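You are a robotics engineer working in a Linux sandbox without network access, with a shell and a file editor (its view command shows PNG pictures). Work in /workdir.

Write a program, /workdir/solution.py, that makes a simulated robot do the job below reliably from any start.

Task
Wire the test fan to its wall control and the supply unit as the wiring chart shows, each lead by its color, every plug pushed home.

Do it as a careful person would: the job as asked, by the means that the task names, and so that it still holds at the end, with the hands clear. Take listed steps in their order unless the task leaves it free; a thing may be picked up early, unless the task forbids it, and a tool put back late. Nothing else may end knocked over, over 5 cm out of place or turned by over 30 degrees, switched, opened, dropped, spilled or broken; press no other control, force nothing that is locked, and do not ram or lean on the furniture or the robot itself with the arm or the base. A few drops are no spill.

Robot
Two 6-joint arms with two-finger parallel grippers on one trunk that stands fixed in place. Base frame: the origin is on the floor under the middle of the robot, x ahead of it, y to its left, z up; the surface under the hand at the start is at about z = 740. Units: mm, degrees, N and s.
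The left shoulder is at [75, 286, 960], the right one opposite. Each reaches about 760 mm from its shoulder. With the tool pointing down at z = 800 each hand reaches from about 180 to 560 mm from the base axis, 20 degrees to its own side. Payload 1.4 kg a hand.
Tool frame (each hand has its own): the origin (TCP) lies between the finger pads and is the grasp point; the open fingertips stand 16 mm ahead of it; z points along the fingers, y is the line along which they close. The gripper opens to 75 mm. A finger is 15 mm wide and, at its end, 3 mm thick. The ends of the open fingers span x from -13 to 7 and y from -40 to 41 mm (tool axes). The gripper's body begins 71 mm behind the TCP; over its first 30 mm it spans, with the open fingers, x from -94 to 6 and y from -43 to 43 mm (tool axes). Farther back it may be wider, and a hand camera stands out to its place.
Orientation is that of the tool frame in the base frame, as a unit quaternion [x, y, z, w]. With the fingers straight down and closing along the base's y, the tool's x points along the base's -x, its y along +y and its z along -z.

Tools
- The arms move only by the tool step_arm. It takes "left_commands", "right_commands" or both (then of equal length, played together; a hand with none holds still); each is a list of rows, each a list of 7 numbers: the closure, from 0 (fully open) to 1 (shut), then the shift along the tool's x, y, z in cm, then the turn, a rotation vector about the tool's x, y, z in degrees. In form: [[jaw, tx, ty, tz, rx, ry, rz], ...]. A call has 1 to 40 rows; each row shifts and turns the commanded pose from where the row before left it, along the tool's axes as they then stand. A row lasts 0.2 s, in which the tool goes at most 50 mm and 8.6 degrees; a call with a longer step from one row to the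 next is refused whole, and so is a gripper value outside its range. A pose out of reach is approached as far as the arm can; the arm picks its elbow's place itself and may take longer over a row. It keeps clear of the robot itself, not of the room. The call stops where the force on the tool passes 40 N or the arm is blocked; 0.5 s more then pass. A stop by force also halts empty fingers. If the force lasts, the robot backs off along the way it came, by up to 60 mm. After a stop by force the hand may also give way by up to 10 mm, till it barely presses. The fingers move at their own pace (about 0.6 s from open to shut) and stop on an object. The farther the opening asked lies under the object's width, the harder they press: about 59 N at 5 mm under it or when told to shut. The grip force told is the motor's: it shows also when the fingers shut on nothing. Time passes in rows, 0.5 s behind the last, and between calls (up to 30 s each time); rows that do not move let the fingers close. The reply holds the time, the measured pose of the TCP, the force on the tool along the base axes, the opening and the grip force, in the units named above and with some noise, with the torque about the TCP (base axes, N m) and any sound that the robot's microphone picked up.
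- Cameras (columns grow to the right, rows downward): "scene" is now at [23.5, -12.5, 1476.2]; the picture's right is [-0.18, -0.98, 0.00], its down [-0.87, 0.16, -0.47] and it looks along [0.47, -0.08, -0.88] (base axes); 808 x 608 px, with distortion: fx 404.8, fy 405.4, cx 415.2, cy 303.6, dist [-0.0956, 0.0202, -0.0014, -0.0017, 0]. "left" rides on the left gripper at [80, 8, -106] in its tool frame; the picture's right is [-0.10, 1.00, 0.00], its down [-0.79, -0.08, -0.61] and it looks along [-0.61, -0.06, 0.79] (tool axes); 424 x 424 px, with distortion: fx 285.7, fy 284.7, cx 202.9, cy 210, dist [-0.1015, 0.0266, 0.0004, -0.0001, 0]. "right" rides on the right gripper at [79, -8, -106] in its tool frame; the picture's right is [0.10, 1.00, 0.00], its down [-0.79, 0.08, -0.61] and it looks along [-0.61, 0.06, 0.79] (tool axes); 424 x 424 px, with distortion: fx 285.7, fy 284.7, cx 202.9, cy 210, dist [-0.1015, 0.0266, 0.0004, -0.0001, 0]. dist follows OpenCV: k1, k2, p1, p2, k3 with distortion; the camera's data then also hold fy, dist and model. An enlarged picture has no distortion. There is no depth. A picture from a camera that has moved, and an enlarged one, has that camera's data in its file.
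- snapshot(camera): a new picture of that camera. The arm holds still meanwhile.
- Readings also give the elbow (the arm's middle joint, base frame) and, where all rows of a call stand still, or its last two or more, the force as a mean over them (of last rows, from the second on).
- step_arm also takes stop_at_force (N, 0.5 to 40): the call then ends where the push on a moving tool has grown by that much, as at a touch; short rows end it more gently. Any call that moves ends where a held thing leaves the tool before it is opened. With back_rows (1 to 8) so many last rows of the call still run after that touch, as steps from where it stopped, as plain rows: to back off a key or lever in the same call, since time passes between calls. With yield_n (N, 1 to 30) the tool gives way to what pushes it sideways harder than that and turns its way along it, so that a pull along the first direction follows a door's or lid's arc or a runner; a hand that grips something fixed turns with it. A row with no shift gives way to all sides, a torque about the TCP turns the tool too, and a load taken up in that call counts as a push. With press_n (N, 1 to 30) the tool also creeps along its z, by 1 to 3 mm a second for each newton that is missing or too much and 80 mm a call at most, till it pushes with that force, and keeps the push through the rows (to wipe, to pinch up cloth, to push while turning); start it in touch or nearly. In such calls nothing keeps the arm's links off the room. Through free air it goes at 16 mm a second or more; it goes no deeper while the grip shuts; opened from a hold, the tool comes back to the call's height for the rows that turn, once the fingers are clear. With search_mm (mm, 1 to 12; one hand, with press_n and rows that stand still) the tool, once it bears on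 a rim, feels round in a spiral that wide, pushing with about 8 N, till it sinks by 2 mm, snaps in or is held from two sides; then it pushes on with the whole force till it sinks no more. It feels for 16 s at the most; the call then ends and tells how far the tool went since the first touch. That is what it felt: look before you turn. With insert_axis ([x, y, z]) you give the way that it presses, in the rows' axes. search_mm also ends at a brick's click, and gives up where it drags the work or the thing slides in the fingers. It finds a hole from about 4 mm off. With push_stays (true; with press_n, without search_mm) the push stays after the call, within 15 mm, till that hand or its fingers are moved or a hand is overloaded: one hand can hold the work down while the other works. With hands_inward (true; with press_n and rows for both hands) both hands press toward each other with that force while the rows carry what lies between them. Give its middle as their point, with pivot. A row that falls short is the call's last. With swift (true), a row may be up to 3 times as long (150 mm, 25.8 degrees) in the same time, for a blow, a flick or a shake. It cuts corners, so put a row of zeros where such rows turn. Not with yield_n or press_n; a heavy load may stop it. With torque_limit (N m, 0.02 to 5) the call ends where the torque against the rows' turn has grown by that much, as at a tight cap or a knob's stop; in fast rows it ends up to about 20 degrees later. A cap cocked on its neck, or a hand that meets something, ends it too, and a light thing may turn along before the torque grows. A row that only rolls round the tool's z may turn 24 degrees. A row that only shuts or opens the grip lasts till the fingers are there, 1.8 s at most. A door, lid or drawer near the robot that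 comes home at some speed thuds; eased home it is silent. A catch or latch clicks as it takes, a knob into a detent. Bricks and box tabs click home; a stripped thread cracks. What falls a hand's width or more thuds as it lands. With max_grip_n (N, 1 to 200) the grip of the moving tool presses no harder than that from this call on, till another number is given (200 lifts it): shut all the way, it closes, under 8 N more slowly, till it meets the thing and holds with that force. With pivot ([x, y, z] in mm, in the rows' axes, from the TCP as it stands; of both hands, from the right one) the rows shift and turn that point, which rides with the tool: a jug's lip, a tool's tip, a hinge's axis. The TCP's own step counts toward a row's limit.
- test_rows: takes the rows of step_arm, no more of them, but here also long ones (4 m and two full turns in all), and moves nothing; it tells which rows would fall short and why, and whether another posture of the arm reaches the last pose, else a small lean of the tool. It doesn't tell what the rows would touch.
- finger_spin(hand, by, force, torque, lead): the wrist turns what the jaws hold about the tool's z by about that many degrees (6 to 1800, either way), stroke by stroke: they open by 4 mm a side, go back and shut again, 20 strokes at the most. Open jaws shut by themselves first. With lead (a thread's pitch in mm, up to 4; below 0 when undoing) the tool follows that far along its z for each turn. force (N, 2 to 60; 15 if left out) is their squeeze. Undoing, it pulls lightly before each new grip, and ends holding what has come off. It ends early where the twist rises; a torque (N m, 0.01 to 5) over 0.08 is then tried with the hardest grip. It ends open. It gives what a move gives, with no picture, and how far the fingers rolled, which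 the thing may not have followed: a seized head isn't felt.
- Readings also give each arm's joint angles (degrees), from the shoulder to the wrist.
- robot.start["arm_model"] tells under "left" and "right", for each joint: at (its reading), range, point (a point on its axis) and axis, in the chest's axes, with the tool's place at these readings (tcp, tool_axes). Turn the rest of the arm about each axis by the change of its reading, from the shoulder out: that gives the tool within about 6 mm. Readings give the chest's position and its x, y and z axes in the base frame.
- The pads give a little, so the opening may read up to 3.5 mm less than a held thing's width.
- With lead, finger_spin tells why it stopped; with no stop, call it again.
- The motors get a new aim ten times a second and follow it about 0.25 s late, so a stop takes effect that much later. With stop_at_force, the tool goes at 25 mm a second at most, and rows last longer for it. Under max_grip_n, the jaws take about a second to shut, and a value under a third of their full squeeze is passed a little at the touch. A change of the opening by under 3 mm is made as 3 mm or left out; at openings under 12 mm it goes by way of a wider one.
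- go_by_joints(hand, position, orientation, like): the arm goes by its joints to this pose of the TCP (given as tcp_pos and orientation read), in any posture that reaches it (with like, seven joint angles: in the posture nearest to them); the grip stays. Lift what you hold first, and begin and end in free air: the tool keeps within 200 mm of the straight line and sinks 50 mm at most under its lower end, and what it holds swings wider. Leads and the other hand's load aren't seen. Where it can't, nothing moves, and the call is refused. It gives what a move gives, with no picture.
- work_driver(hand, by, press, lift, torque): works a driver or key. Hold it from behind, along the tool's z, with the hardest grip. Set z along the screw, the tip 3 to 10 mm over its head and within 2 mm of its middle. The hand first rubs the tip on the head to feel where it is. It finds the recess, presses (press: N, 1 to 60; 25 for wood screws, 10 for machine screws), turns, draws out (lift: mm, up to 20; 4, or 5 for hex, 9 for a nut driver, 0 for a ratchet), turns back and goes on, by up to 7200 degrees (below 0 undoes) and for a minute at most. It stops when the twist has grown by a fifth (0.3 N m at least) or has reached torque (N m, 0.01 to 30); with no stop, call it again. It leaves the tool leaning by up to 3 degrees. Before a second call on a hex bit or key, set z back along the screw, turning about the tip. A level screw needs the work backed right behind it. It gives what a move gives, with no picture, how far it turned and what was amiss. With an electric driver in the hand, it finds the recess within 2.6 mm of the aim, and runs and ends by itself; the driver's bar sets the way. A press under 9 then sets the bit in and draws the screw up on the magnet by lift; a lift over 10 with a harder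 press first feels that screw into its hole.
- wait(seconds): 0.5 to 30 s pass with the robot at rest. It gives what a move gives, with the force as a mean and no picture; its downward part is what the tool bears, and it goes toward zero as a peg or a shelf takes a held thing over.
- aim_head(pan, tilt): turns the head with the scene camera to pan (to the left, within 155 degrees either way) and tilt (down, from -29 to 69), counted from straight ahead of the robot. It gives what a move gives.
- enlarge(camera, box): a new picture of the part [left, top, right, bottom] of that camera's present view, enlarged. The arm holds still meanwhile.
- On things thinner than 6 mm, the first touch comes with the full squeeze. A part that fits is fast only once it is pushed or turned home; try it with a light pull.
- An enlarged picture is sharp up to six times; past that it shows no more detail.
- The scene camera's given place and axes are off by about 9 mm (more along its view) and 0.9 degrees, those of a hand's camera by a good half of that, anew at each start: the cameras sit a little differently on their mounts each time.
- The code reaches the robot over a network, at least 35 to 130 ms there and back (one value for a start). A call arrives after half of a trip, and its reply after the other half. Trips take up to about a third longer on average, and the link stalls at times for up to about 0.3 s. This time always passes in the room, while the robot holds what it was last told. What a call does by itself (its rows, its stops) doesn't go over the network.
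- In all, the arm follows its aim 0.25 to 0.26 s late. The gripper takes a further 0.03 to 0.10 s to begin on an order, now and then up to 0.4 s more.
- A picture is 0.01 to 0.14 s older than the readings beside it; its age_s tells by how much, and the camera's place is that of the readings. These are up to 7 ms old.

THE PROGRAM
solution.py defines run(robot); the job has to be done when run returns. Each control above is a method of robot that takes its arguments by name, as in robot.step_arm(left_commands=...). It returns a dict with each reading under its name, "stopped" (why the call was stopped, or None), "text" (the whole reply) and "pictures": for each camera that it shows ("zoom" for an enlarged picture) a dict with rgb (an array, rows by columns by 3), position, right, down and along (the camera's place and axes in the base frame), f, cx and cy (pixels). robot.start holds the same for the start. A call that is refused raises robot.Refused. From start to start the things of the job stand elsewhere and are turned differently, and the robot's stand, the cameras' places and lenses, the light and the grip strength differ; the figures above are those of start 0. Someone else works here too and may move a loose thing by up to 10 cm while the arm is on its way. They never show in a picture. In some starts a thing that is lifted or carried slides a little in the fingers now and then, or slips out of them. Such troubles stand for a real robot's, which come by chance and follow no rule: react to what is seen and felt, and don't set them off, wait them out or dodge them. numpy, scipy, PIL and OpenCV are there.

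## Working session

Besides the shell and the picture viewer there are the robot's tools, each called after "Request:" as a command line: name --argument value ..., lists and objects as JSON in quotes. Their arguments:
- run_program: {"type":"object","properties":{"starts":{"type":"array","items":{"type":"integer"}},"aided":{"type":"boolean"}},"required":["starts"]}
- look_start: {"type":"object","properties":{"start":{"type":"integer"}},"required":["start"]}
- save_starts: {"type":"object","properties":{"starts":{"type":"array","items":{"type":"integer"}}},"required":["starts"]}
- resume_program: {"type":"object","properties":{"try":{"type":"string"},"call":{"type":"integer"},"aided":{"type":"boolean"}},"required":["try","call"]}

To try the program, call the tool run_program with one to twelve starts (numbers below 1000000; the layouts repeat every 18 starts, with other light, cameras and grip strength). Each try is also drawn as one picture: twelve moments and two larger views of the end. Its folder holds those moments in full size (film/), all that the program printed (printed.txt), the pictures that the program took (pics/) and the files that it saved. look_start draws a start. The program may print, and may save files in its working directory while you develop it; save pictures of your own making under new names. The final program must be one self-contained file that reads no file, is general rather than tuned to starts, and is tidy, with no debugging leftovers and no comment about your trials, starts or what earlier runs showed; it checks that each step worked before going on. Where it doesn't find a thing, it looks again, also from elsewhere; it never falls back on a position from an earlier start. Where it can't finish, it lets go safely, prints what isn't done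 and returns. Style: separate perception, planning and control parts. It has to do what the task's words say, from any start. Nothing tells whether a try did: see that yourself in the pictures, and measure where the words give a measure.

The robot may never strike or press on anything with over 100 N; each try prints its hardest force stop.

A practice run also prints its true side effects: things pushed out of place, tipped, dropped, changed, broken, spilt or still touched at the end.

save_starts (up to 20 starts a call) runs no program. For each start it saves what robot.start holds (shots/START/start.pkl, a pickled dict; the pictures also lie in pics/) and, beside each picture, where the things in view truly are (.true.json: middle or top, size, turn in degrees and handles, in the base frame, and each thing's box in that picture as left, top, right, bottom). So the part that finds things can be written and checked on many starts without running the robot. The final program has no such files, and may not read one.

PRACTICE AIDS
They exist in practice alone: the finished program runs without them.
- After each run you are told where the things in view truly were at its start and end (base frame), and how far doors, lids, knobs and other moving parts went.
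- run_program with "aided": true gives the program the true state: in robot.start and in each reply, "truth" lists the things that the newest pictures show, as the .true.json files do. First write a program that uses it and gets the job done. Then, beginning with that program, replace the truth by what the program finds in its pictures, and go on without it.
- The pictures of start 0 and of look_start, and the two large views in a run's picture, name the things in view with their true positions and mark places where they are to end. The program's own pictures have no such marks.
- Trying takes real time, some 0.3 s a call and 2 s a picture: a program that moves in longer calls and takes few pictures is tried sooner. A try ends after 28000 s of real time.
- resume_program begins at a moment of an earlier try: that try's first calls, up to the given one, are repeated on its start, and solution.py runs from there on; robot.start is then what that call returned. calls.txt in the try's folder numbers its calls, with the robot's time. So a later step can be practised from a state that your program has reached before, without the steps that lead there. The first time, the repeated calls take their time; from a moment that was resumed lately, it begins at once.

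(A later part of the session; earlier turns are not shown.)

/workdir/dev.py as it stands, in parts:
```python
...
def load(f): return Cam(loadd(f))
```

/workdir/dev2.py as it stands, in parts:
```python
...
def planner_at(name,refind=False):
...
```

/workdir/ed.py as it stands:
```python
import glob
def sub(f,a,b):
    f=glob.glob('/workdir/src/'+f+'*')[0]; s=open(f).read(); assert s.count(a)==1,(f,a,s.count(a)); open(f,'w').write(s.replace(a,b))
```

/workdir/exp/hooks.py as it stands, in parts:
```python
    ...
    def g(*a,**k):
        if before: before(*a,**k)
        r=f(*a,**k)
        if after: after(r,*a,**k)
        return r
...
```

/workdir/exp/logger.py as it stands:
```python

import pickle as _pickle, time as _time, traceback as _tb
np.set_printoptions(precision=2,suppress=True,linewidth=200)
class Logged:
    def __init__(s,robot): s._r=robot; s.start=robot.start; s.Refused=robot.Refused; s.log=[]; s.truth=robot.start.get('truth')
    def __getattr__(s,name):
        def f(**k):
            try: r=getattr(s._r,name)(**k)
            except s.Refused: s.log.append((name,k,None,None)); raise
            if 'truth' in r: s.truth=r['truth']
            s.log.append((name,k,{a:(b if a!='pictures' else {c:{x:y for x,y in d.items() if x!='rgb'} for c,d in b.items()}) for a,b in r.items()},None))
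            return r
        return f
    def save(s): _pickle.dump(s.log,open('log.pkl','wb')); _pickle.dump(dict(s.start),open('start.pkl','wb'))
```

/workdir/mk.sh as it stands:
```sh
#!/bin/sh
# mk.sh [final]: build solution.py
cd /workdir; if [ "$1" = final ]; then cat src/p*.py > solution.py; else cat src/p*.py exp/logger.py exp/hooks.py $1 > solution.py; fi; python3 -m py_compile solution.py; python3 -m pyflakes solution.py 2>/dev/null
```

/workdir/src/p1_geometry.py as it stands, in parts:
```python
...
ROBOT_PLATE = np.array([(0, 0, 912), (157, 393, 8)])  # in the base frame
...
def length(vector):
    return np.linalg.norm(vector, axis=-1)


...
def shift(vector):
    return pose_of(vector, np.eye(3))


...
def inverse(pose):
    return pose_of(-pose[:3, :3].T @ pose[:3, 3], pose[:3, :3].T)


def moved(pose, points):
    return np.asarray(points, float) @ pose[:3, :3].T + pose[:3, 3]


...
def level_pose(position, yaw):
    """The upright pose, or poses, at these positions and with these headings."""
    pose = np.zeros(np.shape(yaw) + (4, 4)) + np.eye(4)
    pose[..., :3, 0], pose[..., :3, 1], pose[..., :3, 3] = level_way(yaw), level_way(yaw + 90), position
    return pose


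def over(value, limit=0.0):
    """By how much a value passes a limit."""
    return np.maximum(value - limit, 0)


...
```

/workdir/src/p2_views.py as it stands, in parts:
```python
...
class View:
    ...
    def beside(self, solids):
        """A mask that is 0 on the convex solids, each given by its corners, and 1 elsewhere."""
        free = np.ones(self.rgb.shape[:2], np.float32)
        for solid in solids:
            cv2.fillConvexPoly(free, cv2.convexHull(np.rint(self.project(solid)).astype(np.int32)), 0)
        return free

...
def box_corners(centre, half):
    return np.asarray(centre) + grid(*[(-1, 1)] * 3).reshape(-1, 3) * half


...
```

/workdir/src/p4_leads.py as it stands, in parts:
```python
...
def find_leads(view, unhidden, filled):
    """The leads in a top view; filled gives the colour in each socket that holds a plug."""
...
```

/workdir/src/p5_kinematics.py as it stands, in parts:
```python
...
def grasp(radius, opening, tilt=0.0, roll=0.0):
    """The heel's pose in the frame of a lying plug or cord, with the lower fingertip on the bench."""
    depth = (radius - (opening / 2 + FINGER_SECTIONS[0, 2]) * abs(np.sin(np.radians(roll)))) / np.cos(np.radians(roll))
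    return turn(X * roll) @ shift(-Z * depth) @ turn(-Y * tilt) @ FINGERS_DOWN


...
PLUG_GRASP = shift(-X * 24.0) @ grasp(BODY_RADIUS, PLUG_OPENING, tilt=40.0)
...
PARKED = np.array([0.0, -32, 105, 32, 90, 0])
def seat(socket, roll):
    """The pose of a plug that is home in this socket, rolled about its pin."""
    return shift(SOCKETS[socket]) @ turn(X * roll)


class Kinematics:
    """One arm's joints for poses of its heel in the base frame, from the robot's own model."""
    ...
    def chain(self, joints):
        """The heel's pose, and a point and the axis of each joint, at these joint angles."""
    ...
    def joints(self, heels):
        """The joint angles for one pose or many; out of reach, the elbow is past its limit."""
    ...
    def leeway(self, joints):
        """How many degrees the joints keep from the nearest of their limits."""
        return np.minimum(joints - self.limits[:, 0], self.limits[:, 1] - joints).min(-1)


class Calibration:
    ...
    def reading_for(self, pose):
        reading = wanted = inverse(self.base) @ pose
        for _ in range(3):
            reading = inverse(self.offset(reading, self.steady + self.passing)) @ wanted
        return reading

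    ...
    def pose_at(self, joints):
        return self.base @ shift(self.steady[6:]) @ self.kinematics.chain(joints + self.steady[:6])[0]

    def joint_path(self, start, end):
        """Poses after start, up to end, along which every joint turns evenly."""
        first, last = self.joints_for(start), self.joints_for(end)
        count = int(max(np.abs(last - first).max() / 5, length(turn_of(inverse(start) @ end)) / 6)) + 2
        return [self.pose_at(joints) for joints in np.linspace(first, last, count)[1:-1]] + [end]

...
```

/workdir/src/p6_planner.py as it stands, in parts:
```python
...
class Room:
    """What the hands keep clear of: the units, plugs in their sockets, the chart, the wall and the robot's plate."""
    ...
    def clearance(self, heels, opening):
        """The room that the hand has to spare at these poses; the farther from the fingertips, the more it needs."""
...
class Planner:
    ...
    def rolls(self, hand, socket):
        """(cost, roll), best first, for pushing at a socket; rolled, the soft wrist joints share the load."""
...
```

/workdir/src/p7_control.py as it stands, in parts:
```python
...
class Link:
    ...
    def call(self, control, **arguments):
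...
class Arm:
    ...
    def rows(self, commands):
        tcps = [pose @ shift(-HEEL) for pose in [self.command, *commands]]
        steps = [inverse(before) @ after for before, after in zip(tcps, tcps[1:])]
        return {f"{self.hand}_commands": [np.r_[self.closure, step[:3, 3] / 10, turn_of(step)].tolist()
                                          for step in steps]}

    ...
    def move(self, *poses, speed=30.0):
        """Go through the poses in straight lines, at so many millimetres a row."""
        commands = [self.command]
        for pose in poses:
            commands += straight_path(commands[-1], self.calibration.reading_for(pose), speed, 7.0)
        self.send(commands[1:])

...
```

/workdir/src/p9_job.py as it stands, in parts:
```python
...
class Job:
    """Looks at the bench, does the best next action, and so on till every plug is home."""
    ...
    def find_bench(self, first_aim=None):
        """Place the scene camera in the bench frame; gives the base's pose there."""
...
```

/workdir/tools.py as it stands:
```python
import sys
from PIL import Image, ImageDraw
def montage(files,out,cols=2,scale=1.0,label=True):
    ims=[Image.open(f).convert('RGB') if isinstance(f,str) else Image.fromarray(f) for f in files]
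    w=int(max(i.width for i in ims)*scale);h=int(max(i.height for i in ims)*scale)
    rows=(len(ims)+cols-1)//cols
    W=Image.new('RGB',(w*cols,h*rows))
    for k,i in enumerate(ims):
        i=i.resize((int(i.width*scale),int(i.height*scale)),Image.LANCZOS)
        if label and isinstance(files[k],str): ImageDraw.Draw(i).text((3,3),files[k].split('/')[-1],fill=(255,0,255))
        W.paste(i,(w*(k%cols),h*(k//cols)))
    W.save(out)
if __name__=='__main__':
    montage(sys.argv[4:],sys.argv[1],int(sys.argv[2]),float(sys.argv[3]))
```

View /workdir/pics/m.png

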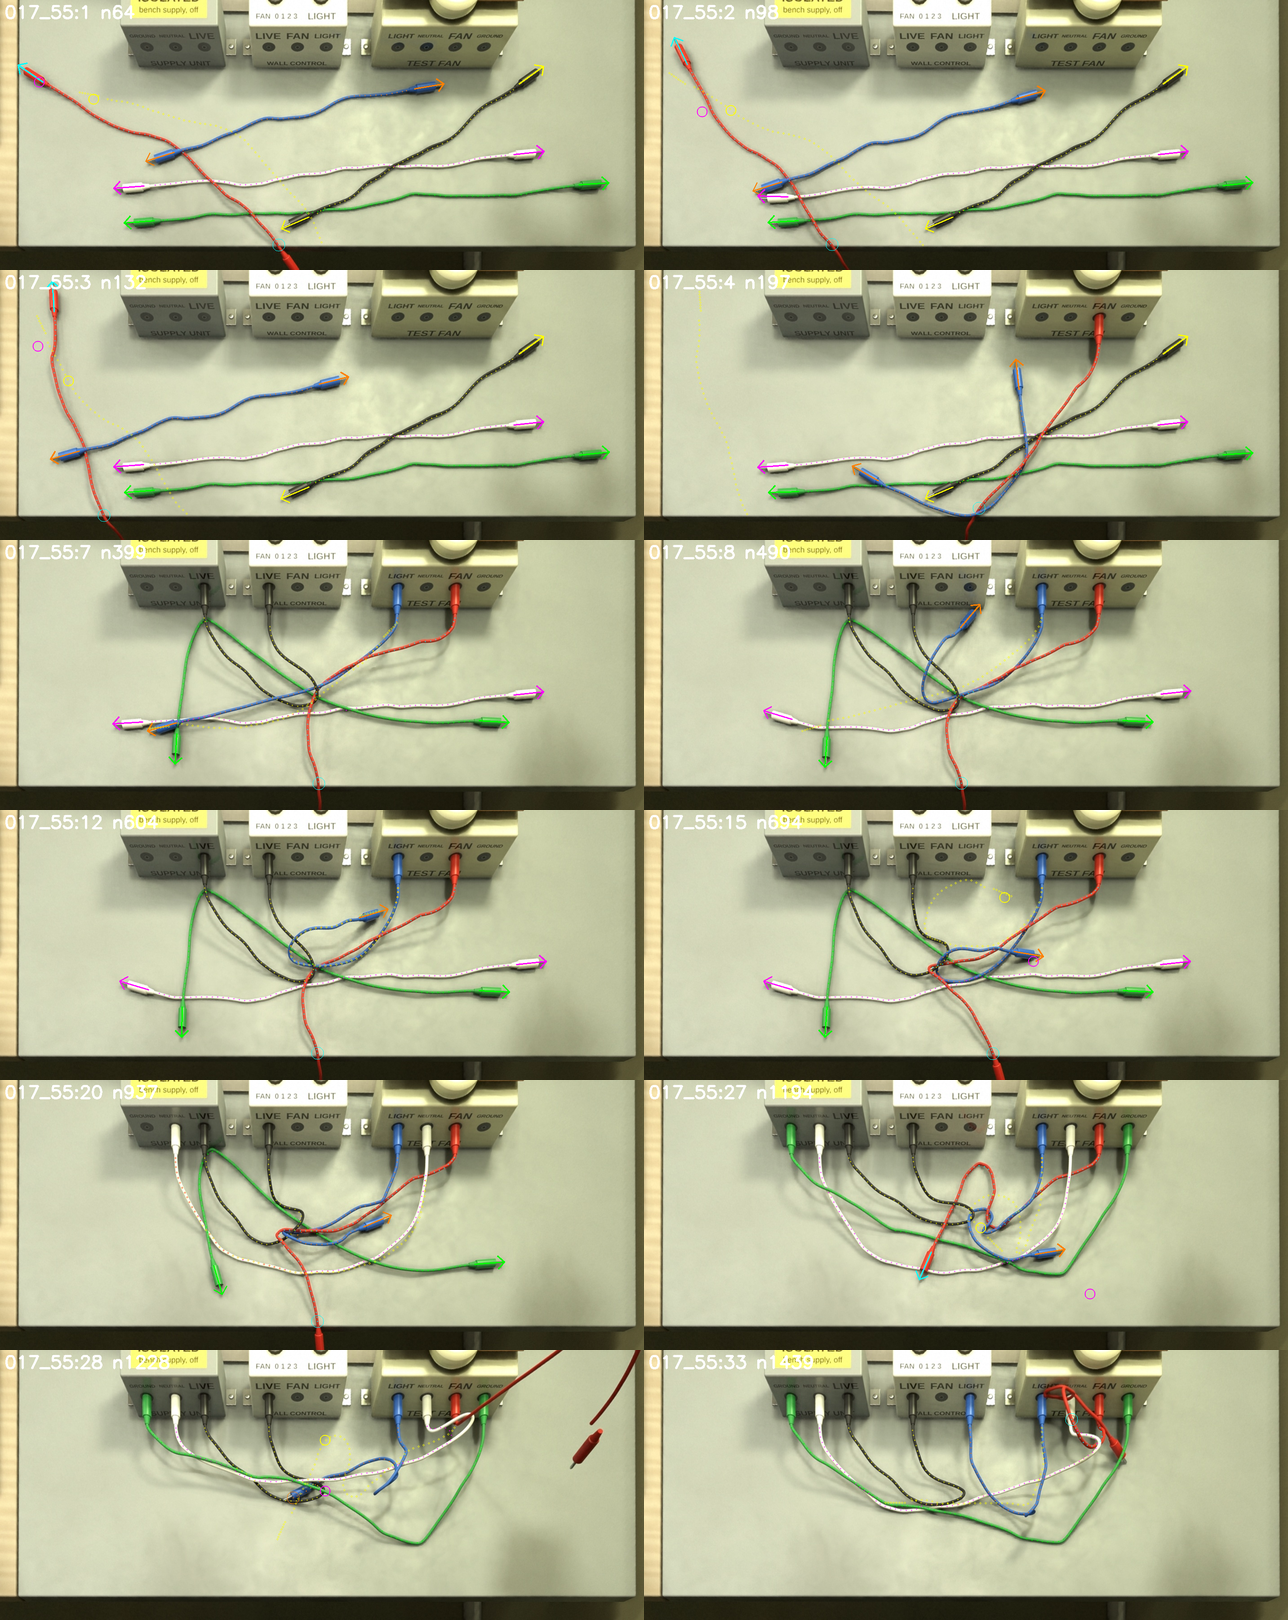

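```bash
cd /workdir; python3 - <<'EOF'
import pickle,re,numpy as np
for s,cs in((40,(763,779,780,947)),(39,(541,542)),(50,(525,)),(58,(874,))):
    L=pickle.load(open(f'/workdir/runs/017_start{s}/log.pkl','rb'))
    for i in cs:
        t=L[i][2]['text']; print(s,i,L[i][0],[l[:600] for l in t.split('\n') if 'reach' in l or 'short' in l])
L=pickle.load(open(f'/workdir/runs/017_start40/log.pkl','rb'))
for i in range(755,764):
    if L[i][0]=='test_rows': print(i,L[i][2]['text'][:420])
st=pickle.load(open('/workdir/runs/017_start40/start.pkl','rb')); print(st['arm_model']['right']['range'])
EOF
grep '^== ' runs/017_start58/printed.txt | grep '>9'
```

```text
40 763 test_rows ['every row is in reach']
40 779 step_arm ["right hand out of reach, approached as far as the arm can: row 3 (row 3: the arm would meet the robot's body; short by 4.0 mm and 0.0 degrees)"]
40 780 step_arm ["right hand out of reach, approached as far as the arm can: row 1 (row 1: the arm would meet the robot's body; short by 10.0 mm and 0.0 degrees)"]
40 947 step_arm ["right hand out of reach, approached as far as the arm can: row 3 (row 3: the arm would meet the robot's body; short by 7.0 mm and 0.0 degrees)"]
39 541 step_arm ["right hand out of reach, approached as far as the arm can: row 5 (row 5: the arm would meet the robot's body; short by 10.0 mm and 0.0 degrees)"]
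39 542 step_arm ["right hand out of reach, approached as far as the arm can: row 1 (row 1: the arm would meet the robot's body; short by 10.0 mm and 0.0 degrees)"]
50 525 step_arm ["left hand out of reach, approached as far as the arm can: row 1 (row 1: the arm can't take that pose from this posture; short by 0.0 mm and 4.0 degrees)"]
58 874 step_arm ["right hand out of reach, approached as far as the arm can: row 1 (row 1: the arm would meet the robot's body; short by 3.0 mm and 0.0 degrees)"]
760 right hand would fall short: row 35, 36, 37, 38, 39, 40 (row 35: the arm would meet the robot's body; short by 4.0 mm and 3.0 degrees; no clear posture reaches the last pose from here; it does with the tool turned by [-3.0, 13.0, -6.0] degrees about the base axes)
761 right hand would fall short: row 36, 37, 38, 39, 40 (row 36: the arm would meet the robot's body; short by 6.0 mm and 6.0 degrees; no clear posture reaches the last pose from here; it does with the tool turned by [2.0, 14.0, 6.0] degrees about the base axes)
762 right hand would fall short: row 36, 37, 38, 39, 40 (row 36: the arm would meet the robot's body; short by 5.0 mm and 4.0 degrees; no clear posture reaches the last pose from here; it does with the tool turned by [-4.0, 13.0, -7.0] degrees about the base axes)
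763 every row is in reach
[[-148.0, 173.0], [-88.0, 118.0], [0.0, 0.0], [2.0, 175.0], [-88.0, 88.0], [2.0, 178.0], [-118.0, 118.0]]
== 850 t858 PlugIn right green ->9 roll -20 from [-108. -581.] -97
== 893 t899 PlugIn right green ->9 roll -20 from [ -82. -558.] -57
== 969 t970 PlugIn right green ->9 roll -20 from [ -96. -531.] -54
== 1168 t1162 PlugIn right green ->9 roll -20 from [ -82. -576.] -56
== 1241 t1228 PlugIn right green ->9 roll -20 from [ -23. -561.] -37
== 1314 t1293 PlugIn right green ->9 roll -20 from [ -47. -588.] -49
```

```bash
cd /workdir && cat > exp/e9.py <<'EOF'

import re as _re
def _work(self):
    for arm in reversed(self.arms.values()):
        arm.move(*arm.calibration.joint_path(arm.pose, arm.calibration.pose_at(PARKED)))
    self.base = self.find_bench(); D=[]
    rng=np.random.default_rng(0)
    def test(arm,poses):
        t=self.link.call("test_rows", **arm.rows([arm.calibration.reading_for(p) for p in poses]))["text"]
        m=_re.search(r'fall short: row ([\d, ]+)',t); bad=[int(x)-1 for x in m.group(1).replace(',',' ').split()] if m else []
        D.append((arm.hand,[arm.calibration.reading_for(p) for p in poses],bad,t)); return bad
    for arm in self.arms.values(): arm.calibration.base=self.base
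    arm=self.arms['right']
    for roll in range(-60,61,10):
        out=''
        for up in (10,45):
            home=seat(9,roll)@PLUG_GRASP
            way=arm.calibration.joint_path(arm.pose,shift((20,0,up))@home); way=way[len(way)%2::2]+[way[-1]]
            poses=[shift((-b,0,up))@home for b in range(0,100,5)]
            try: bad=test(arm,way+poses); out+=' | '+('!' if any(b<len(way) for b in bad) else ' ')+''.join('x' if k+len(way) in bad else '.' for k in range(20))
            except Trouble as e: out+=str(e)[:60]
        print('%4d'%roll,out)
    for k in range(150):
        yaw=rng.uniform(-70,70); roll=rng.choice([0,0,rng.uniform(-50,50)]); tilt=rng.choice([40,40,40,30,15,0]); y=rng.uniform(-520,100); z=rng.uniform(740,860)
        P=[level_pose((x,y,z),yaw)@grasp(0,0,tilt,roll) for x in range(370,140,-10)]
        if arm.kinematics.leeway(arm.kinematics.joints(P[0]))<3: continue
        P=[self.base@p for p in P]; way=arm.calibration.joint_path(arm.pose,P[0])[::2][:17]
        with suppress(Trouble): test(arm,way+P)
    _pickle.dump(D,open('reach.pkl','wb'))
Job.work=_work
EOF
./mk.sh exp/e9.py
```

```text
(no output)
```

Request:
run_program --starts '[40]' --aided true

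```text
start 40: the program ran to its end; ended at 35 s after 174 calls; force stops 0; side effects: none; picture: runs/018_start40/film.png
truly, at the start (base frame, mm): green test lead middle [376.0, -298.0, 742.0]; green lead plug middle [623.0, -77.0, 746.0], turned -49.0 degrees; white test lead middle [457.0, -198.0, 744.0]; white lead plug middle [684.0, -18.0, 746.0], turned 127.0 degrees; white lead plug middle [218.0, -361.0, 746.0], turned -53.0 degrees; red test lead middle [358.0, -235.0, 745.0]; red lead plug middle [545.0, -87.0, 746.0], turned -61.0 degrees; red lead plug middle [206.0, -419.0, 746.0], turned 143.0 degrees; black test lead middle [360.0, -379.0, 743.0]; black lead plug middle [537.0, -288.0, 746.0], turned -67.0 degrees; black lead plug middle [201.0, -499.0, 746.0], turned 126.0 degrees; blue test lead middle [501.0, -285.0, 743.0]; blue lead plug middle [643.0, -145.0, 746.0], turned 143.0 degrees; blue lead plug middle [369.0, -434.0, 746.0], turned -147.0 degrees
truly, at the end (base frame, mm): green test lead middle [376.0, -298.0, 742.0]; green lead plug middle [623.0, -77.0, 746.0], turned -49.0 degrees; green lead plug middle [131.0, -520.0, 746.0], turned 133.0 degrees; white test lead middle [457.0, -198.0, 744.0]; white lead plug middle [684.0, -18.0, 746.0], turned 127.0 degrees; white lead plug middle [218.0, -361.0, 746.0], turned -53.0 degrees; red test lead middle [358.0, -235.0, 745.0]; red lead plug middle [545.0, -87.0, 746.0], turned -61.0 degrees; red lead plug middle [206.0, -419.0, 746.0], turned 143.0 degrees; black test lead middle [360.0, -379.0, 743.0]; black lead plug middle [537.0, -288.0, 746.0], turned -67.0 degrees; black lead plug middle [201.0, -499.0, 746.0], turned 126.0 degrees; blue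 test lead middle [501.0, -285.0, 743.0]; blue lead plug middle [643.0, -145.0, 746.0], turned 143.0 degrees; blue lead plug middle [369.0, -434.0, 746.0], turned -147.0 degrees
```

```bash
cd /workdir; grep '|' runs/018_start40/printed.txt; cat > exp/t_body.py <<'EOF'
exec(open('/workdir/dev2.py').read())
D=pickle.load(open('/workdir/runs/018_start40/reach.pkl','rb')); st=pickle.load(open('/workdir/runs/018_start40/start.pkl','rb')); K=Kinematics(st,'right')
B=[]
for h,P,bad,t in D:
    if bad and "robot's body" in t.split('(')[1] and bad[0]>0 and length((P[bad[0]]-P[bad[0]-1])[:3,3])<11: B.append((P[bad[0]]+P[bad[0]-1])/2)
print(len(D),len(B))
for p in sorted(B,key=lambda p:p[1,3])[::2]:
    q=K.joints(p); _,pts,_=K.chain(q); print(p[:3,3].round(),'cam',moved(p,(74,0,-122)).round(),'j4',pts[3].round(),'wrist',moved(p,K.wrist).round(),q.round())
print(K.wrist,K.drop)
EOF
python3 exp/t_body.py
```

```text
 -60  |  .................xxx |  ..................xx
 -50  |  ................xxxx |  .................xxx
 -40  |  ..............xxxxxx |  .................xxx
 -30  |  .............xxxxxxx |  ...................x
 -20  |  ...........xxxxxxxxx |  ....................
 -10  |  ..........xxxxxxxxxx |  ....................
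   0  |  ........xxxxxxxxxxxx |  ....................
  10  |  .......xxxxxxxxxxxxx |  ....................
  20  |  .....xxxxxxxxxxxxxxx |  .........xxxxxxxxxxx
  30  |  ....xxxxxxxxxxxxxxxx |  ....xxxxxxxxxxxxxxxx
  40  |  ...xxxxxxxxxxxxxxxxx |  ...xxxxxxxxxxxxxxxxx
  50  |  ..xxxxxxxxxxxxxxxxxx |  ..xxxxxxxxxxxxxxxxxx
  60  |  .xxxxxxxxxxxxxxxxxxx |  .xxxxxxxxxxxxxxxxxxx
170 148
[ 304. -518.  781.] cam [ 182. -452.  814.] j4 [ 151. -518.  967.] wrist [ 166. -555.  905.] [-67.  26. 144. -22.  41.   6.]
[ 205. -501.  748.] cam [ 165. -564.  870.] j4 [ 211. -447. 1004.] wrist [ 215. -450.  930.] [ -44.   12.  149.   14.   89. -109.]
[ 319. -496.  791.] cam [ 196. -429.  814.] j4 [ 140. -501.  933.] wrist [ 158. -546.  877.] [-68.  34. 149. -43.  30.  24.]
[ 315. -493.  790.] cam [ 195. -423.  820.] j4 [ 147. -489.  958.] wrist [ 167. -531.  901.] [-65.  25. 151. -35.  39.  18.]
[ 311. -490.  824.] cam [ 195. -416.  860.] j4 [ 155. -472. 1013.] wrist [ 177. -513.  956.] [-61.   7. 152. -19.  49.  14.]
[ 307. -487.  789.] cam [ 195. -408.  829.] j4 [ 164. -453.  994.] wrist [ 191. -493.  938.] [-56.  11. 156. -27.  60.  11.]
[ 225. -483.  782.] cam [ 133. -490.  891.] j4 [ 184. -374. 1013.] wrist [ 211. -390.  945.] [-31.  -3. 163.  -5.  98. -73.]
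[ 295. -478.  788.] cam [ 194. -388.  833.] j4 [ 183. -411. 1013.] wrist [ 218. -444.  957.] [-42.   1. 159. -21.  84.   9.]
[ 289. -470.  823.] cam [ 182. -386.  866.] j4 [ 160. -420. 1041.] wrist [ 191. -456.  985.] [-50.  -9. 158. -10.  72.   9.]
[ 185. -468.  779.] cam [  88. -563.  825.] j4 [ 154. -570. 1016.] wrist [ 143. -540.  949.] [ -71.   22.  130.   53.   57. -117.]
[ 279. -466.  788.] cam [ 194. -360.  831.] j4 [ 227. -356. 1012.] wrist [ 264. -369.  950.] [-19.   4. 157. -13. 121.  10.]
[ 267. -457.  789.] cam [ 192. -341.  825.] j4 [ 267. -321.  992.] wrist [ 289. -323.  921.] [ -6.  15. 151.  -4. 142.  15.]
[ 259. -450.  790.] cam [ 189. -330.  820.] j4 [ 290. -302.  974.] wrist [ 296. -302.  901.] [ -0.  23. 146.   6. 150.  22.]
[ 255. -447.  791.] cam [ 188. -324.  814.] j4 [ 317. -286.  950.] wrist [ 305. -286.  877.] [  3.  32. 139.  18. 157.  31.]
[ 256. -446.  824.] cam [ 182. -330.  860.] j4 [ 260. -311. 1028.] wrist [ 278. -313.  956.] [ -3.   5. 150.  11. 143.  19.]
[ 305. -443.  775.] cam [ 196. -363.  820.] j4 [ 200. -374. 1003.] wrist [ 241. -396.  946.] [-28.   3. 161. -24.  95.   6.]
[ 245. -431.  830.] cam [ 116. -391.  876.] j4 [ 138. -377. 1061.] wrist [ 170. -408. 1002.] [-44. -29. 164.   8.  73. -22.]
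[ 215. -429.  756.] cam [  96. -498.  792.] j4 [ 192. -596.  949.] wrist [ 174. -557.  889.] [-66.  40. 122.  54.  46. -84.]
[ 175. -415.  809.] cam [  72. -422.  908.] j4 [ 167. -405. 1071.] wrist [ 176. -415.  998.] [-45. -17. 155.  32.  79. -48.]
[ 165. -413.  842.] cam [  62. -406.  941.] j4 [ 155. -392. 1103.] wrist [ 166. -404. 1031.] [-44. -28. 153.  43.  82. -43.]
[ 254. -409.  848.] cam [ 116. -391.  878.] j4 [ 133. -503. 1033.] wrist [ 132. -501.  959.] [-70.   6. 146.  29.  30. -30.]
[ 215. -402.  844.] cam [ 132. -295.  889.] j4 [ 126. -325. 1076.] wrist [ 167. -340. 1015.] [-20. -47. 166.  26. 110.  25.]
[ 235. -399.  834.] cam [ 142. -315.  902.] j4 [ 167. -352. 1081.] wrist [ 199. -367. 1017.] [-26. -29. 159.  22.  98.  14.]
[ 305. -396.  744.] cam [ 195. -337.  813.] j4 [ 219. -373.  990.] wrist [ 253. -389.  926.] [-25.  11. 158. -20.  88.  10.]
[ 205. -382.  831.] cam [  92. -456.  877.] j4 [ 145. -434. 1076.] wrist [ 143. -431. 1003.] [-58. -16. 153.  46.  50. -90.]
[ 255. -378.  823.] cam [ 120. -385.  869.] j4 [ 143. -358. 1057.] wrist [ 176. -382.  995.] [-35. -31. 165.  12.  67. -31.]
[ 305. -377.  818.] cam [ 171. -359.  864.] j4 [ 183. -349. 1047.] wrist [ 227. -367.  990.] [-22. -17. 162.  -4.  81. -11.]
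[ 245. -360.  759.] cam [ 153. -459.  805.] j4 [ 187. -414. 1005.] wrist [ 189. -416.  931.] [-42.   5. 158.  15.  50. -90.]
[ 215. -358.  741.] cam [ 176. -294.  863.] j4 [ 241. -400.  998.] wrist [ 241. -400.  924.] [-29.  14. 150.  16.  90.  30.]
[ 216. -338.  775.] cam [ 125. -441.  814.] j4 [ 234. -485.  985.] wrist [ 210. -459.  920.] [-47.  23. 140.  45.  47. -84.]
[ 265. -334.  791.] cam [ 177. -245.  859.] j4 [ 204. -300. 1042.] wrist [ 231. -300.  974.] [ -0. -13. 160.  10. 111.  41.]
[ 315. -310.  788.] cam [ 188. -311.  853.] j4 [ 221. -270. 1025.] wrist [ 258. -263.  962.] [ 10.  -3. 158.  -7. 106.  -9.]
[ 245. -300.  816.] cam [ 127. -258.  885.] j4 [ 166. -288. 1065.] wrist [ 200. -284.  999.] [  7. -30. 163.  20. 103.  23.]
[ 185. -294.  781.] cam [ 113. -204.  864.] j4 [ 248. -190. 1011.] wrist [ 228. -202.  941.] [ 30.  12. 147.  39. 121.  55.]
[ 205. -291.  809.] cam [ 115. -342.  908.] j4 [ 189. -292. 1070.] wrist [ 206. -291.  998.] [  4. -24. 159.  31.  83. -25.]
[ 195. -276.  859.] cam [ 132. -168.  928.] j4 [ 171. -234. 1116.] wrist [ 171. -234. 1042.] [ 31. -30. 151.  60. 120.  90.]
[ 325. -268.  740.] cam [ 193. -241.  786.] j4 [ 205. -263.  971.] wrist [ 248. -252.  912.] [ 14.  15. 165. -36. 106.  20.]
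[ 305. -256.  789.] cam [ 195. -175.  830.] j4 [ 154. -267. 1002.] wrist [ 198. -252.  945.] [ 19. -11. 174. -23. 116.  64.]
[ 175. -255.  841.] cam [ 104. -234.  963.] j4 [ 223. -269. 1097.] wrist [ 223. -269. 1023.] [ 11. -17. 148.  49.  90.  27.]
[ 195. -248.  811.] cam [ 137. -161.  908.] j4 [ 228. -221. 1070.] wrist [ 221. -224.  997.] [ 25.  -8. 148.  45. 108.  71.]
[ 195. -235.  831.] cam [ 158. -299.  953.] j4 [ 220. -192. 1087.] wrist [ 220. -192. 1013.] [ 34.  -9. 145.  44.  90. -26.]
[ 275. -225.  758.] cam [ 181. -184.  857.] j4 [ 263. -230. 1020.] wrist [ 276. -225.  947.] [ 19.   9. 147.  12. 100.  42.]
[ 195. -222.  838.] cam [ 121. -150.  936.] j4 [ 191. -225. 1100.] wrist [ 196. -222. 1027.] [ 30. -22. 150.  48. 104.  74.]
[ 255. -210.  829.] cam [ 124. -243.  875.] j4 [ 139. -253. 1059.] wrist [ 179. -230. 1001.] [ 31. -35. 167.  10. 100.  13.]
[ 255. -206.  838.] cam [ 124. -241.  884.] j4 [ 139. -251. 1067.] wrist [ 179. -227. 1010.] [ 32. -36. 165.  13. 101.  13.]
[ 295. -198.  791.] cam [ 180. -269.  837.] j4 [ 184. -255. 1020.] wrist [ 228. -239.  963.] [ 20.  -9. 165. -16.  83.  -9.]
[ 165. -183.  853.] cam [ 126. -280.  950.] j4 [ 185. -209. 1111.] wrist [ 195. -201. 1039.] [ 36. -22. 148.  44.  75. -19.]
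[ 195. -172.  810.] cam [ 160. -103.  930.] j4 [ 265. -179. 1062.] wrist [ 253. -186.  989.] [ 31.   5. 138.  47.  92.  77.]
[ 185. -171.  771.] cam [ 122. -130.  893.] j4 [ 246. -165. 1026.] wrist [ 240. -169.  952.] [ 36.  10. 143.  32.  94.  58.]
[ 195. -168.  848.] cam [128. -90. 947.] j4 [ 197. -168. 1111.] wrist [ 196. -169. 1037.] [ 44. -13. 142.  52. 105.  94.]
[ 315. -159.  777.] cam [ 189. -106.  817.] j4 [263. -52. 999.] wrist [258. -57. 926.] [ 51.  30. 122.  34. 138.  55.]
[ 185. -157.  829.] cam [  80. -155.  925.] j4 [ 161. -209. 1084.] wrist [ 178. -194. 1014.] [ 42. -24. 155.  31.  96.  55.]
[ 205. -140.  813.] cam [ 89. -93. 882.] j4 [ 158. -127. 1070.] wrist [ 161. -122.  996.] [ 60.  -5. 146.  35. 120.  82.]
[ 205. -128.  783.] cam [ 155. -183.  905.] j4 [ 239.  -92. 1039.] wrist [239. -92. 965.] [ 49.  16. 132.  32.  90.   2.]
[ 215. -119.  814.] cam [173. -25. 913.] j4 [ 221. -113. 1076.] wrist [ 215. -120. 1003.] [ 49.   5. 135.  47. 104. 116.]
[ 205. -109.  830.] cam [  81. -163.  876.] j4 [ 117. -176. 1065.] wrist [ 133. -140. 1002.] [ 66. -20. 159.  10. 115.  35.]
[ 185. -104.  804.] cam [ 119. -138.  926.] j4 [ 229.  -81. 1060.] wrist [229. -81. 986.] [ 52.  13. 129.  38.  90.  25.]
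[ 315. -102.  778.] cam [ 187. -146.  824.] j4 [ 208. -159. 1009.] wrist [ 240. -128.  950.] [ 44.  10. 150. -18. 106.  20.]
[175. -96. 839.] cam [ 103. -111.  961.] j4 [ 224.  -85. 1095.] wrist [ 224.  -85. 1021.] [ 53.   7. 127.  46.  90.  41.]
[195. -84. 839.] cam [  83. -160.  884.] j4 [ 114. -167. 1071.] wrist [ 130. -128. 1010.] [ 68. -19. 156.   8. 111.  27.]
[255. -79. 808.] cam [ 179. -190.  854.] j4 [ 178. -178. 1037.] wrist [ 210. -144.  980.] [ 46.  -4. 156. -11.  84.  -7.]
[315. -73. 804.] cam [ 190. -125.  849.] j4 [ 204. -111. 1033.] wrist [230. -78. 972.] [ 53.  10. 141.  -6. 115.  14.]
[305. -56. 818.] cam [172. -32. 863.] j4 [ 224.  -27. 1059.] wrist [230. -15. 987.] [ 59.  21. 119.  30. 130.  58.]
[275. -33. 790.] cam [ 174. -106.  858.] j4 [ 215.  -90. 1037.] wrist [236. -61. 973.] [ 54.  14. 135.   2.  99.  15.]
[195. -23. 755.] cam [131. -60. 877.] j4 [ 238.    3. 1011.] wrist [238.   3. 937.] [ 60.  33. 113.  34.  90.  29.]
[325.   2. 748.] cam [190.  -3. 794.] j4 [230. -27. 987.] wrist [246.  -1. 920.] [ 58.  33. 122.   0. 122.  49.]
[286.  14. 749.] cam [182. -78. 782.] j4 [ 228. -166.  916.] wrist [ 274. -129.  872.] [ 39.  38. 148. -60.  66.  39.]
[325.  32. 772.] cam [190.  37. 818.] j4 [ 233.   12. 1013.] wrist [246.  35. 944.] [ 61.  34. 111.  14. 125.  56.]
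[205.  32. 801.] cam [166.  95. 923.] j4 [ 232.  -10. 1057.] wrist [232. -10. 984.] [ 59.  24. 114.  42.  90. 117.]
[195.  46. 832.] cam [ 64.  80. 878.] j4 [ 120.   72. 1077.] wrist [ 119.   66. 1004.] [ 81.  30. 100.  55. 130.  97.]
[175.  68. 795.] cam [102.  82. 917.] j4 [ 224.   59. 1051.] wrist [224.  59. 978.] [65. 36. 97. 47. 90. 76.]
[325.  74. 786.] cam [195.  65. 844.] j4 [231. -49. 998.] wrist [258. -10. 941.] [ 56.  28. 127. -14. 107.  70.]
[185.  87. 811.] cam [ 84.  69. 909.] j4 [ 183.   78. 1073.] wrist [ 186.   87. 1000.] [ 72.  34.  94.  44. 103.  61.]
[305.  89. 791.] cam [190. 160. 837.] j4 [ 242.  140. 1037.] wrist [238. 131. 963.] [ 68.  55.  67.  66. 129. 102.]
[ -50.03   -0.05 -182.32] 73.96905639826832
```

```bash
cd /workdir && cat > /tmp/e.py <<'EOF'
import sys; sys.path.insert(0,'/workdir')
from ed import sub
sub('p1','ROBOT_PLATE = np.array([(0, 0, 912), (157, 393, 8)])  # in the base frame','ROBOT_BODY = np.array([(0, 0, 428), (170, 435, 428)])  # in the base frame')
sub('p6','ROBOT_PLATE[0]) - ROBOT_PLATE[1])','ROBOT_BODY[0]) - ROBOT_BODY[1])')
sub('p6',"the wall and the robot's plate","the wall and the robot's body")
sub('p9','''        plate = moved(self.scene.pose @ inverse(self.scene.given_pose), box_corners(*ROBOT_PLATE))
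        self.leads = find_leads(view, view.beside([plate, *hands])''','''        body = moved(self.scene.pose @ inverse(self.scene.given_pose), box_corners(*ROBOT_BODY))
        self.leads = find_leads(view, view.beside([body, *hands])''')
sub('p5','STAND_OFF = shift((-45, 0, 45))','STAND_OFF = shift((-40, 0, 45))')
sub('p1','COLOURS = ("black", "blue", "red", "white", "green")','COLOURS = ("blue", "black", "red", "white", "green")')
EOF
python3 /tmp/e.py; grep -n COLOURS src/p*.py; cat >> exp/t_body.py <<'EOF'
R=Room(shift((5000,0,0)),[]); c=R.clearance(shift((5000,0,0))@np.array(B),75); print('CL',np.percentile(c,[0,10,25,50,75,90,100]).round())
for p,x in zip(B,c):
    if x>-4: print('CL',p[:3,3].round(),moved(p,(74,0,-122)).round(),K.joints(p).round(),round(x))
for n in ('017_40:14','017_58:19','016_4:20','017_50:3'):
    P,v=planner_at(n)
    for h in P.arms:
        print('CL',n,h,P.arms[h].steady.round(1))
        for s in ((8,9) if '50' not in n else (0,3,5,9)): print('CL  ',s,[(round(c),r) for c,r in P.rolls(h,s)])
EOF
python3 exp/t_body.py | grep CL
```

```text
src/p1_geometry.py:25:COLOURS = ("blue", "black", "red", "white", "green")
src/p6_planner.py:328:        return (-1 if at_risk else COLOURS.index(lead.colour)) + over(self.tried[lead.colour], 5)
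CL [-34. -26. -20. -14.  -9.  -6.  10.]
CL [ 165. -183.  853.] [ 126. -280.  950.] [ 36. -22. 148.  44.  75. -19.] 0
CL [ 205. -399.  809.] [ 112. -355.  908.] [-34. -15. 154.  26.  88.  -9.] 0
CL [195.  87. 857.] [143. -37. 903.] [ 72.  11. 125.   4.  93.   3.] -3
CL [ 215. -402.  844.] [ 132. -295.  889.] [-20. -47. 166.  26. 110.  25.] -1
CL [ 195. -276.  859.] [ 132. -168.  928.] [ 31. -30. 151.  60. 120.  90.] -1
CL [ 155. -419.  842.] [ 123. -353.  964.] [-55.  -8. 141.  47.  90.  10.] -2
CL [185.  46. 840.] [147. -59. 929.] [ 57.  18. 117.  24.  68.  18.] -2
CL [ 255. -206.  838.] [ 124. -241.  884.] [ 32. -36. 165.  13. 101.  13.] -4
CL [ 245. -300.  816.] [ 127. -258.  885.] [  7. -30. 163.  20. 103.  23.] -1
CL [ 235. -399.  834.] [ 142. -315.  902.] [-26. -29. 159.  22.  98.  14.] 10
CL [ 205. -195.  855.] [ 135. -271.  953.] [ 39. -22. 146.  40.  90. -11.] 0
CL [ 205. -169.  858.] [ 123. -232.  956.] [ 45. -17. 142.  39.  95.   4.] 5
CL 017_40:14 right [-0.2 -0.1  0.8  0.1 -1.3 -1.5 14.  -3.9  2.1]
CL   8 [(7, -40), (14, -30), (20, -20), (23, -10), (26, 0), (30, 10)]
CL   9 [(71, -40)]
CL 017_58:19 right [ -0.2   0.1   0.3   0.8  -1.2  -1.3  -1.8 -15.    2.4]
CL   8 [(7, -40), (8, -50), (14, -30), (20, -20)]
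CL   9 []
CL 016_4:20 right [-0.6 -0.   0.3  0.6 -1.  -1.   2.4  2.8  1.1]
CL   8 [(7, -40), (8, -50), (14, -30), (20, -20), (23, -10)]
CL   9 []
CL 017_50:3 left [ 0.2  0.6  0.3  2.7  1.3 -0.7  1.1 14.3  1.8]
CL   0 [(8, -50), (10, -60), (13, -40), (20, -30), (24, -20), (24, 20), (25, 0), (25, -10), (25, 10), (68, 50), (75, 40), (81, 30)]
CL   3 [(5, 30), (7, 40), (9, 20), (11, 50), (11, -40), (12, 10), (13, -30), (13, 0), (16, -10), (16, -20)]
CL   5 [(2, 10), (3, 0), (3, 20), (5, -30), (5, 30), (6, -10), (6, -20), (8, 40), (8, -40), (13, 50)]
CL   9 [(2, -10), (3, -20), (65, -30), (67, -40), (69, -50), (73, -60)]
CL 017_50:3 right [  0.    0.8  -0.1  -4.    0.2   0.6 -28.7  15.4   4.2]
CL   0 [(67, 40), (69, 50)]
CL   3 [(0, 0), (2, 10), (3, 20), (4, -10), (5, 30), (7, 40), (8, 50), (10, 60)]
CL   5 [(2, -10), (2, 0), (3, -20), (5, -30), (6, 10), (6, 30), (7, 40), (7, 20), (8, 50), (15, 60)]
CL   9 [(14, 50), (16, 60), (22, 40), (22, -20), (25, -10), (26, 0), (27, 30), (28, 10), (29, 20), (68, -50), (70, -40), (73, -60), (77, -30)]
```

```bash
cd /workdir && cat > exp/t_body2.py <<'EOF'
exec(open('/workdir/dev2.py').read())
from scipy.optimize import least_squares
D=pickle.load(open('/workdir/runs/018_start40/reach.pkl','rb')); st=pickle.load(open('/workdir/runs/018_start40/start.pkl','rb')); K=Kinematics(st,'right')
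B=np.array([(P[bad[0]]+P[bad[0]-1])/2 for h,P,bad,t in D if bad and "robot's body" in t.split('(')[1] and bad[0]>0 and length((P[bad[0]]-P[bad[0]-1])[:3,3])<11])
def gaps(v):
    half=v[:3]; balls=v[3:].reshape(-1,4); p=balls[:,:3]@np.swapaxes(B[:,:3,:3],1,2)+B[:,None,:3,3]
    return length(over(np.abs(p),half))-balls[:,3]
v0=np.r_[160,440,845, 74,0,-122,33, -10,0,-25,35, -50,0,-110,60]
r=least_squares(lambda v:np.r_[gaps(v).min(1),(v-v0)*.1],v0,loss='soft_l1',f_scale=3); print(r.x.round()); g=gaps(r.x); print(np.bincount(g.argmin(1)),np.percentile(g.min(1),[0,5,25,50,75,90,95,100]).round())
for p,x in zip(B,g):
    if abs(x.min())>8: print(p[:3,3].round(),moved(p,(74,0,-122)).round(),K.joints(p).round(),x.round())
EOF
python3 exp/t_body2.py
```

```text
[ 154.  421.  846.   71.   -7. -130.   34.  -58.    1.  -37.   84.  -34.   -3. -108.   64.]
[87 55  6] [-18. -10.  -3.  -0.   3.   7.  11.  30.]
[ 165. -183.  853.] [ 126. -280.  950.] [ 36. -22. 148.  44.  75. -19.] [ 76. -13.  58.]
[ 225. -483.  782.] [ 133. -490.  891.] [-31.  -3. 163.  -5.  98. -73.] [54. 21. 13.]
[ 235. -293.  754.] [ 142. -267.  860.] [ 31.  19. 148.  18. 120.   8.] [-10.  42.  27.]
[ 205. -399.  809.] [ 112. -355.  908.] [-34. -15. 154.  26.  88.  -9.] [36. 11. 30.]
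[ 215. -380.  783.] [ 138. -449.  882.] [-27.  -7. 155.  27.  76. -68.] [21. 11. 20.]
[225.  98. 782.] [153.  24. 881.] [67. 40. 91. 34. 96. 21.] [ 9. 19. 28.]
[ 215. -402.  844.] [ 132. -295.  889.] [-20. -47. 166.  26. 110.  25.] [17. 14. 43.]
[ 195. -276.  859.] [ 132. -168.  928.] [ 31. -30. 151.  60. 120.  90.] [56. 10. 63.]
[235. -88. 756.] [ 171. -196.  825.] [ 49.   9. 154. -13.  85.  -9.] [-11.  13.  11.]
[ 155. -419.  842.] [ 123. -353.  964.] [-55.  -8. 141.  47.  90.  10.] [ 92. -18.  46.]
[ 175. -415.  809.] [  72. -422.  908.] [-45. -17. 155.  32.  79. -48.] [ 36. -15.  17.]
[ 175. -452.  815.] [  72. -461.  914.] [-53. -10. 148.  34.  77. -57.] [55. -9. 29.]
[ 205. -291.  809.] [ 115. -342.  908.] [  4. -24. 159.  31.  83. -25.] [36.  8. 31.]
[ 255. -206.  838.] [ 124. -241.  884.] [ 32. -36. 165.  13. 101.  13.] [11. 50. 50.]
[ 245. -300.  816.] [ 127. -258.  885.] [  7. -30. 163.  20. 103.  23.] [13. 41. 41.]
[ 235. -399.  834.] [ 142. -315.  902.] [-26. -29. 159.  22.  98.  14.] [30. 32. 52.]
[ 215. -429.  756.] [  96. -498.  792.] [-66.  40. 122.  54.  46. -84.] [54. 18. 33.]
[ 185. -468.  779.] [  88. -563.  825.] [ -71.   22.  130.   53.   57. -117.] [116. -17.  34.]
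[ 195. -235.  831.] [ 158. -299.  953.] [ 34.  -9. 145.  44.  90. -26.] [ 81. -11.  47.]
[ 165. -413.  842.] [  62. -406.  941.] [-44. -28. 153.  43.  82. -43.] [ 69. -10.  47.]
[ 253. -271.  802.] [ 129. -297.  867.] [ 54.   1. 166.  -1. 139.  -6.] [ -2.  19. -10.]
[ 205. -195.  855.] [ 135. -271.  953.] [ 39. -22. 146.  40.  90. -11.] [82. 14. 69.]
[ 205. -169.  858.] [ 123. -232.  956.] [ 45. -17. 142.  39.  95.   4.] [84. 20. 71.]
```

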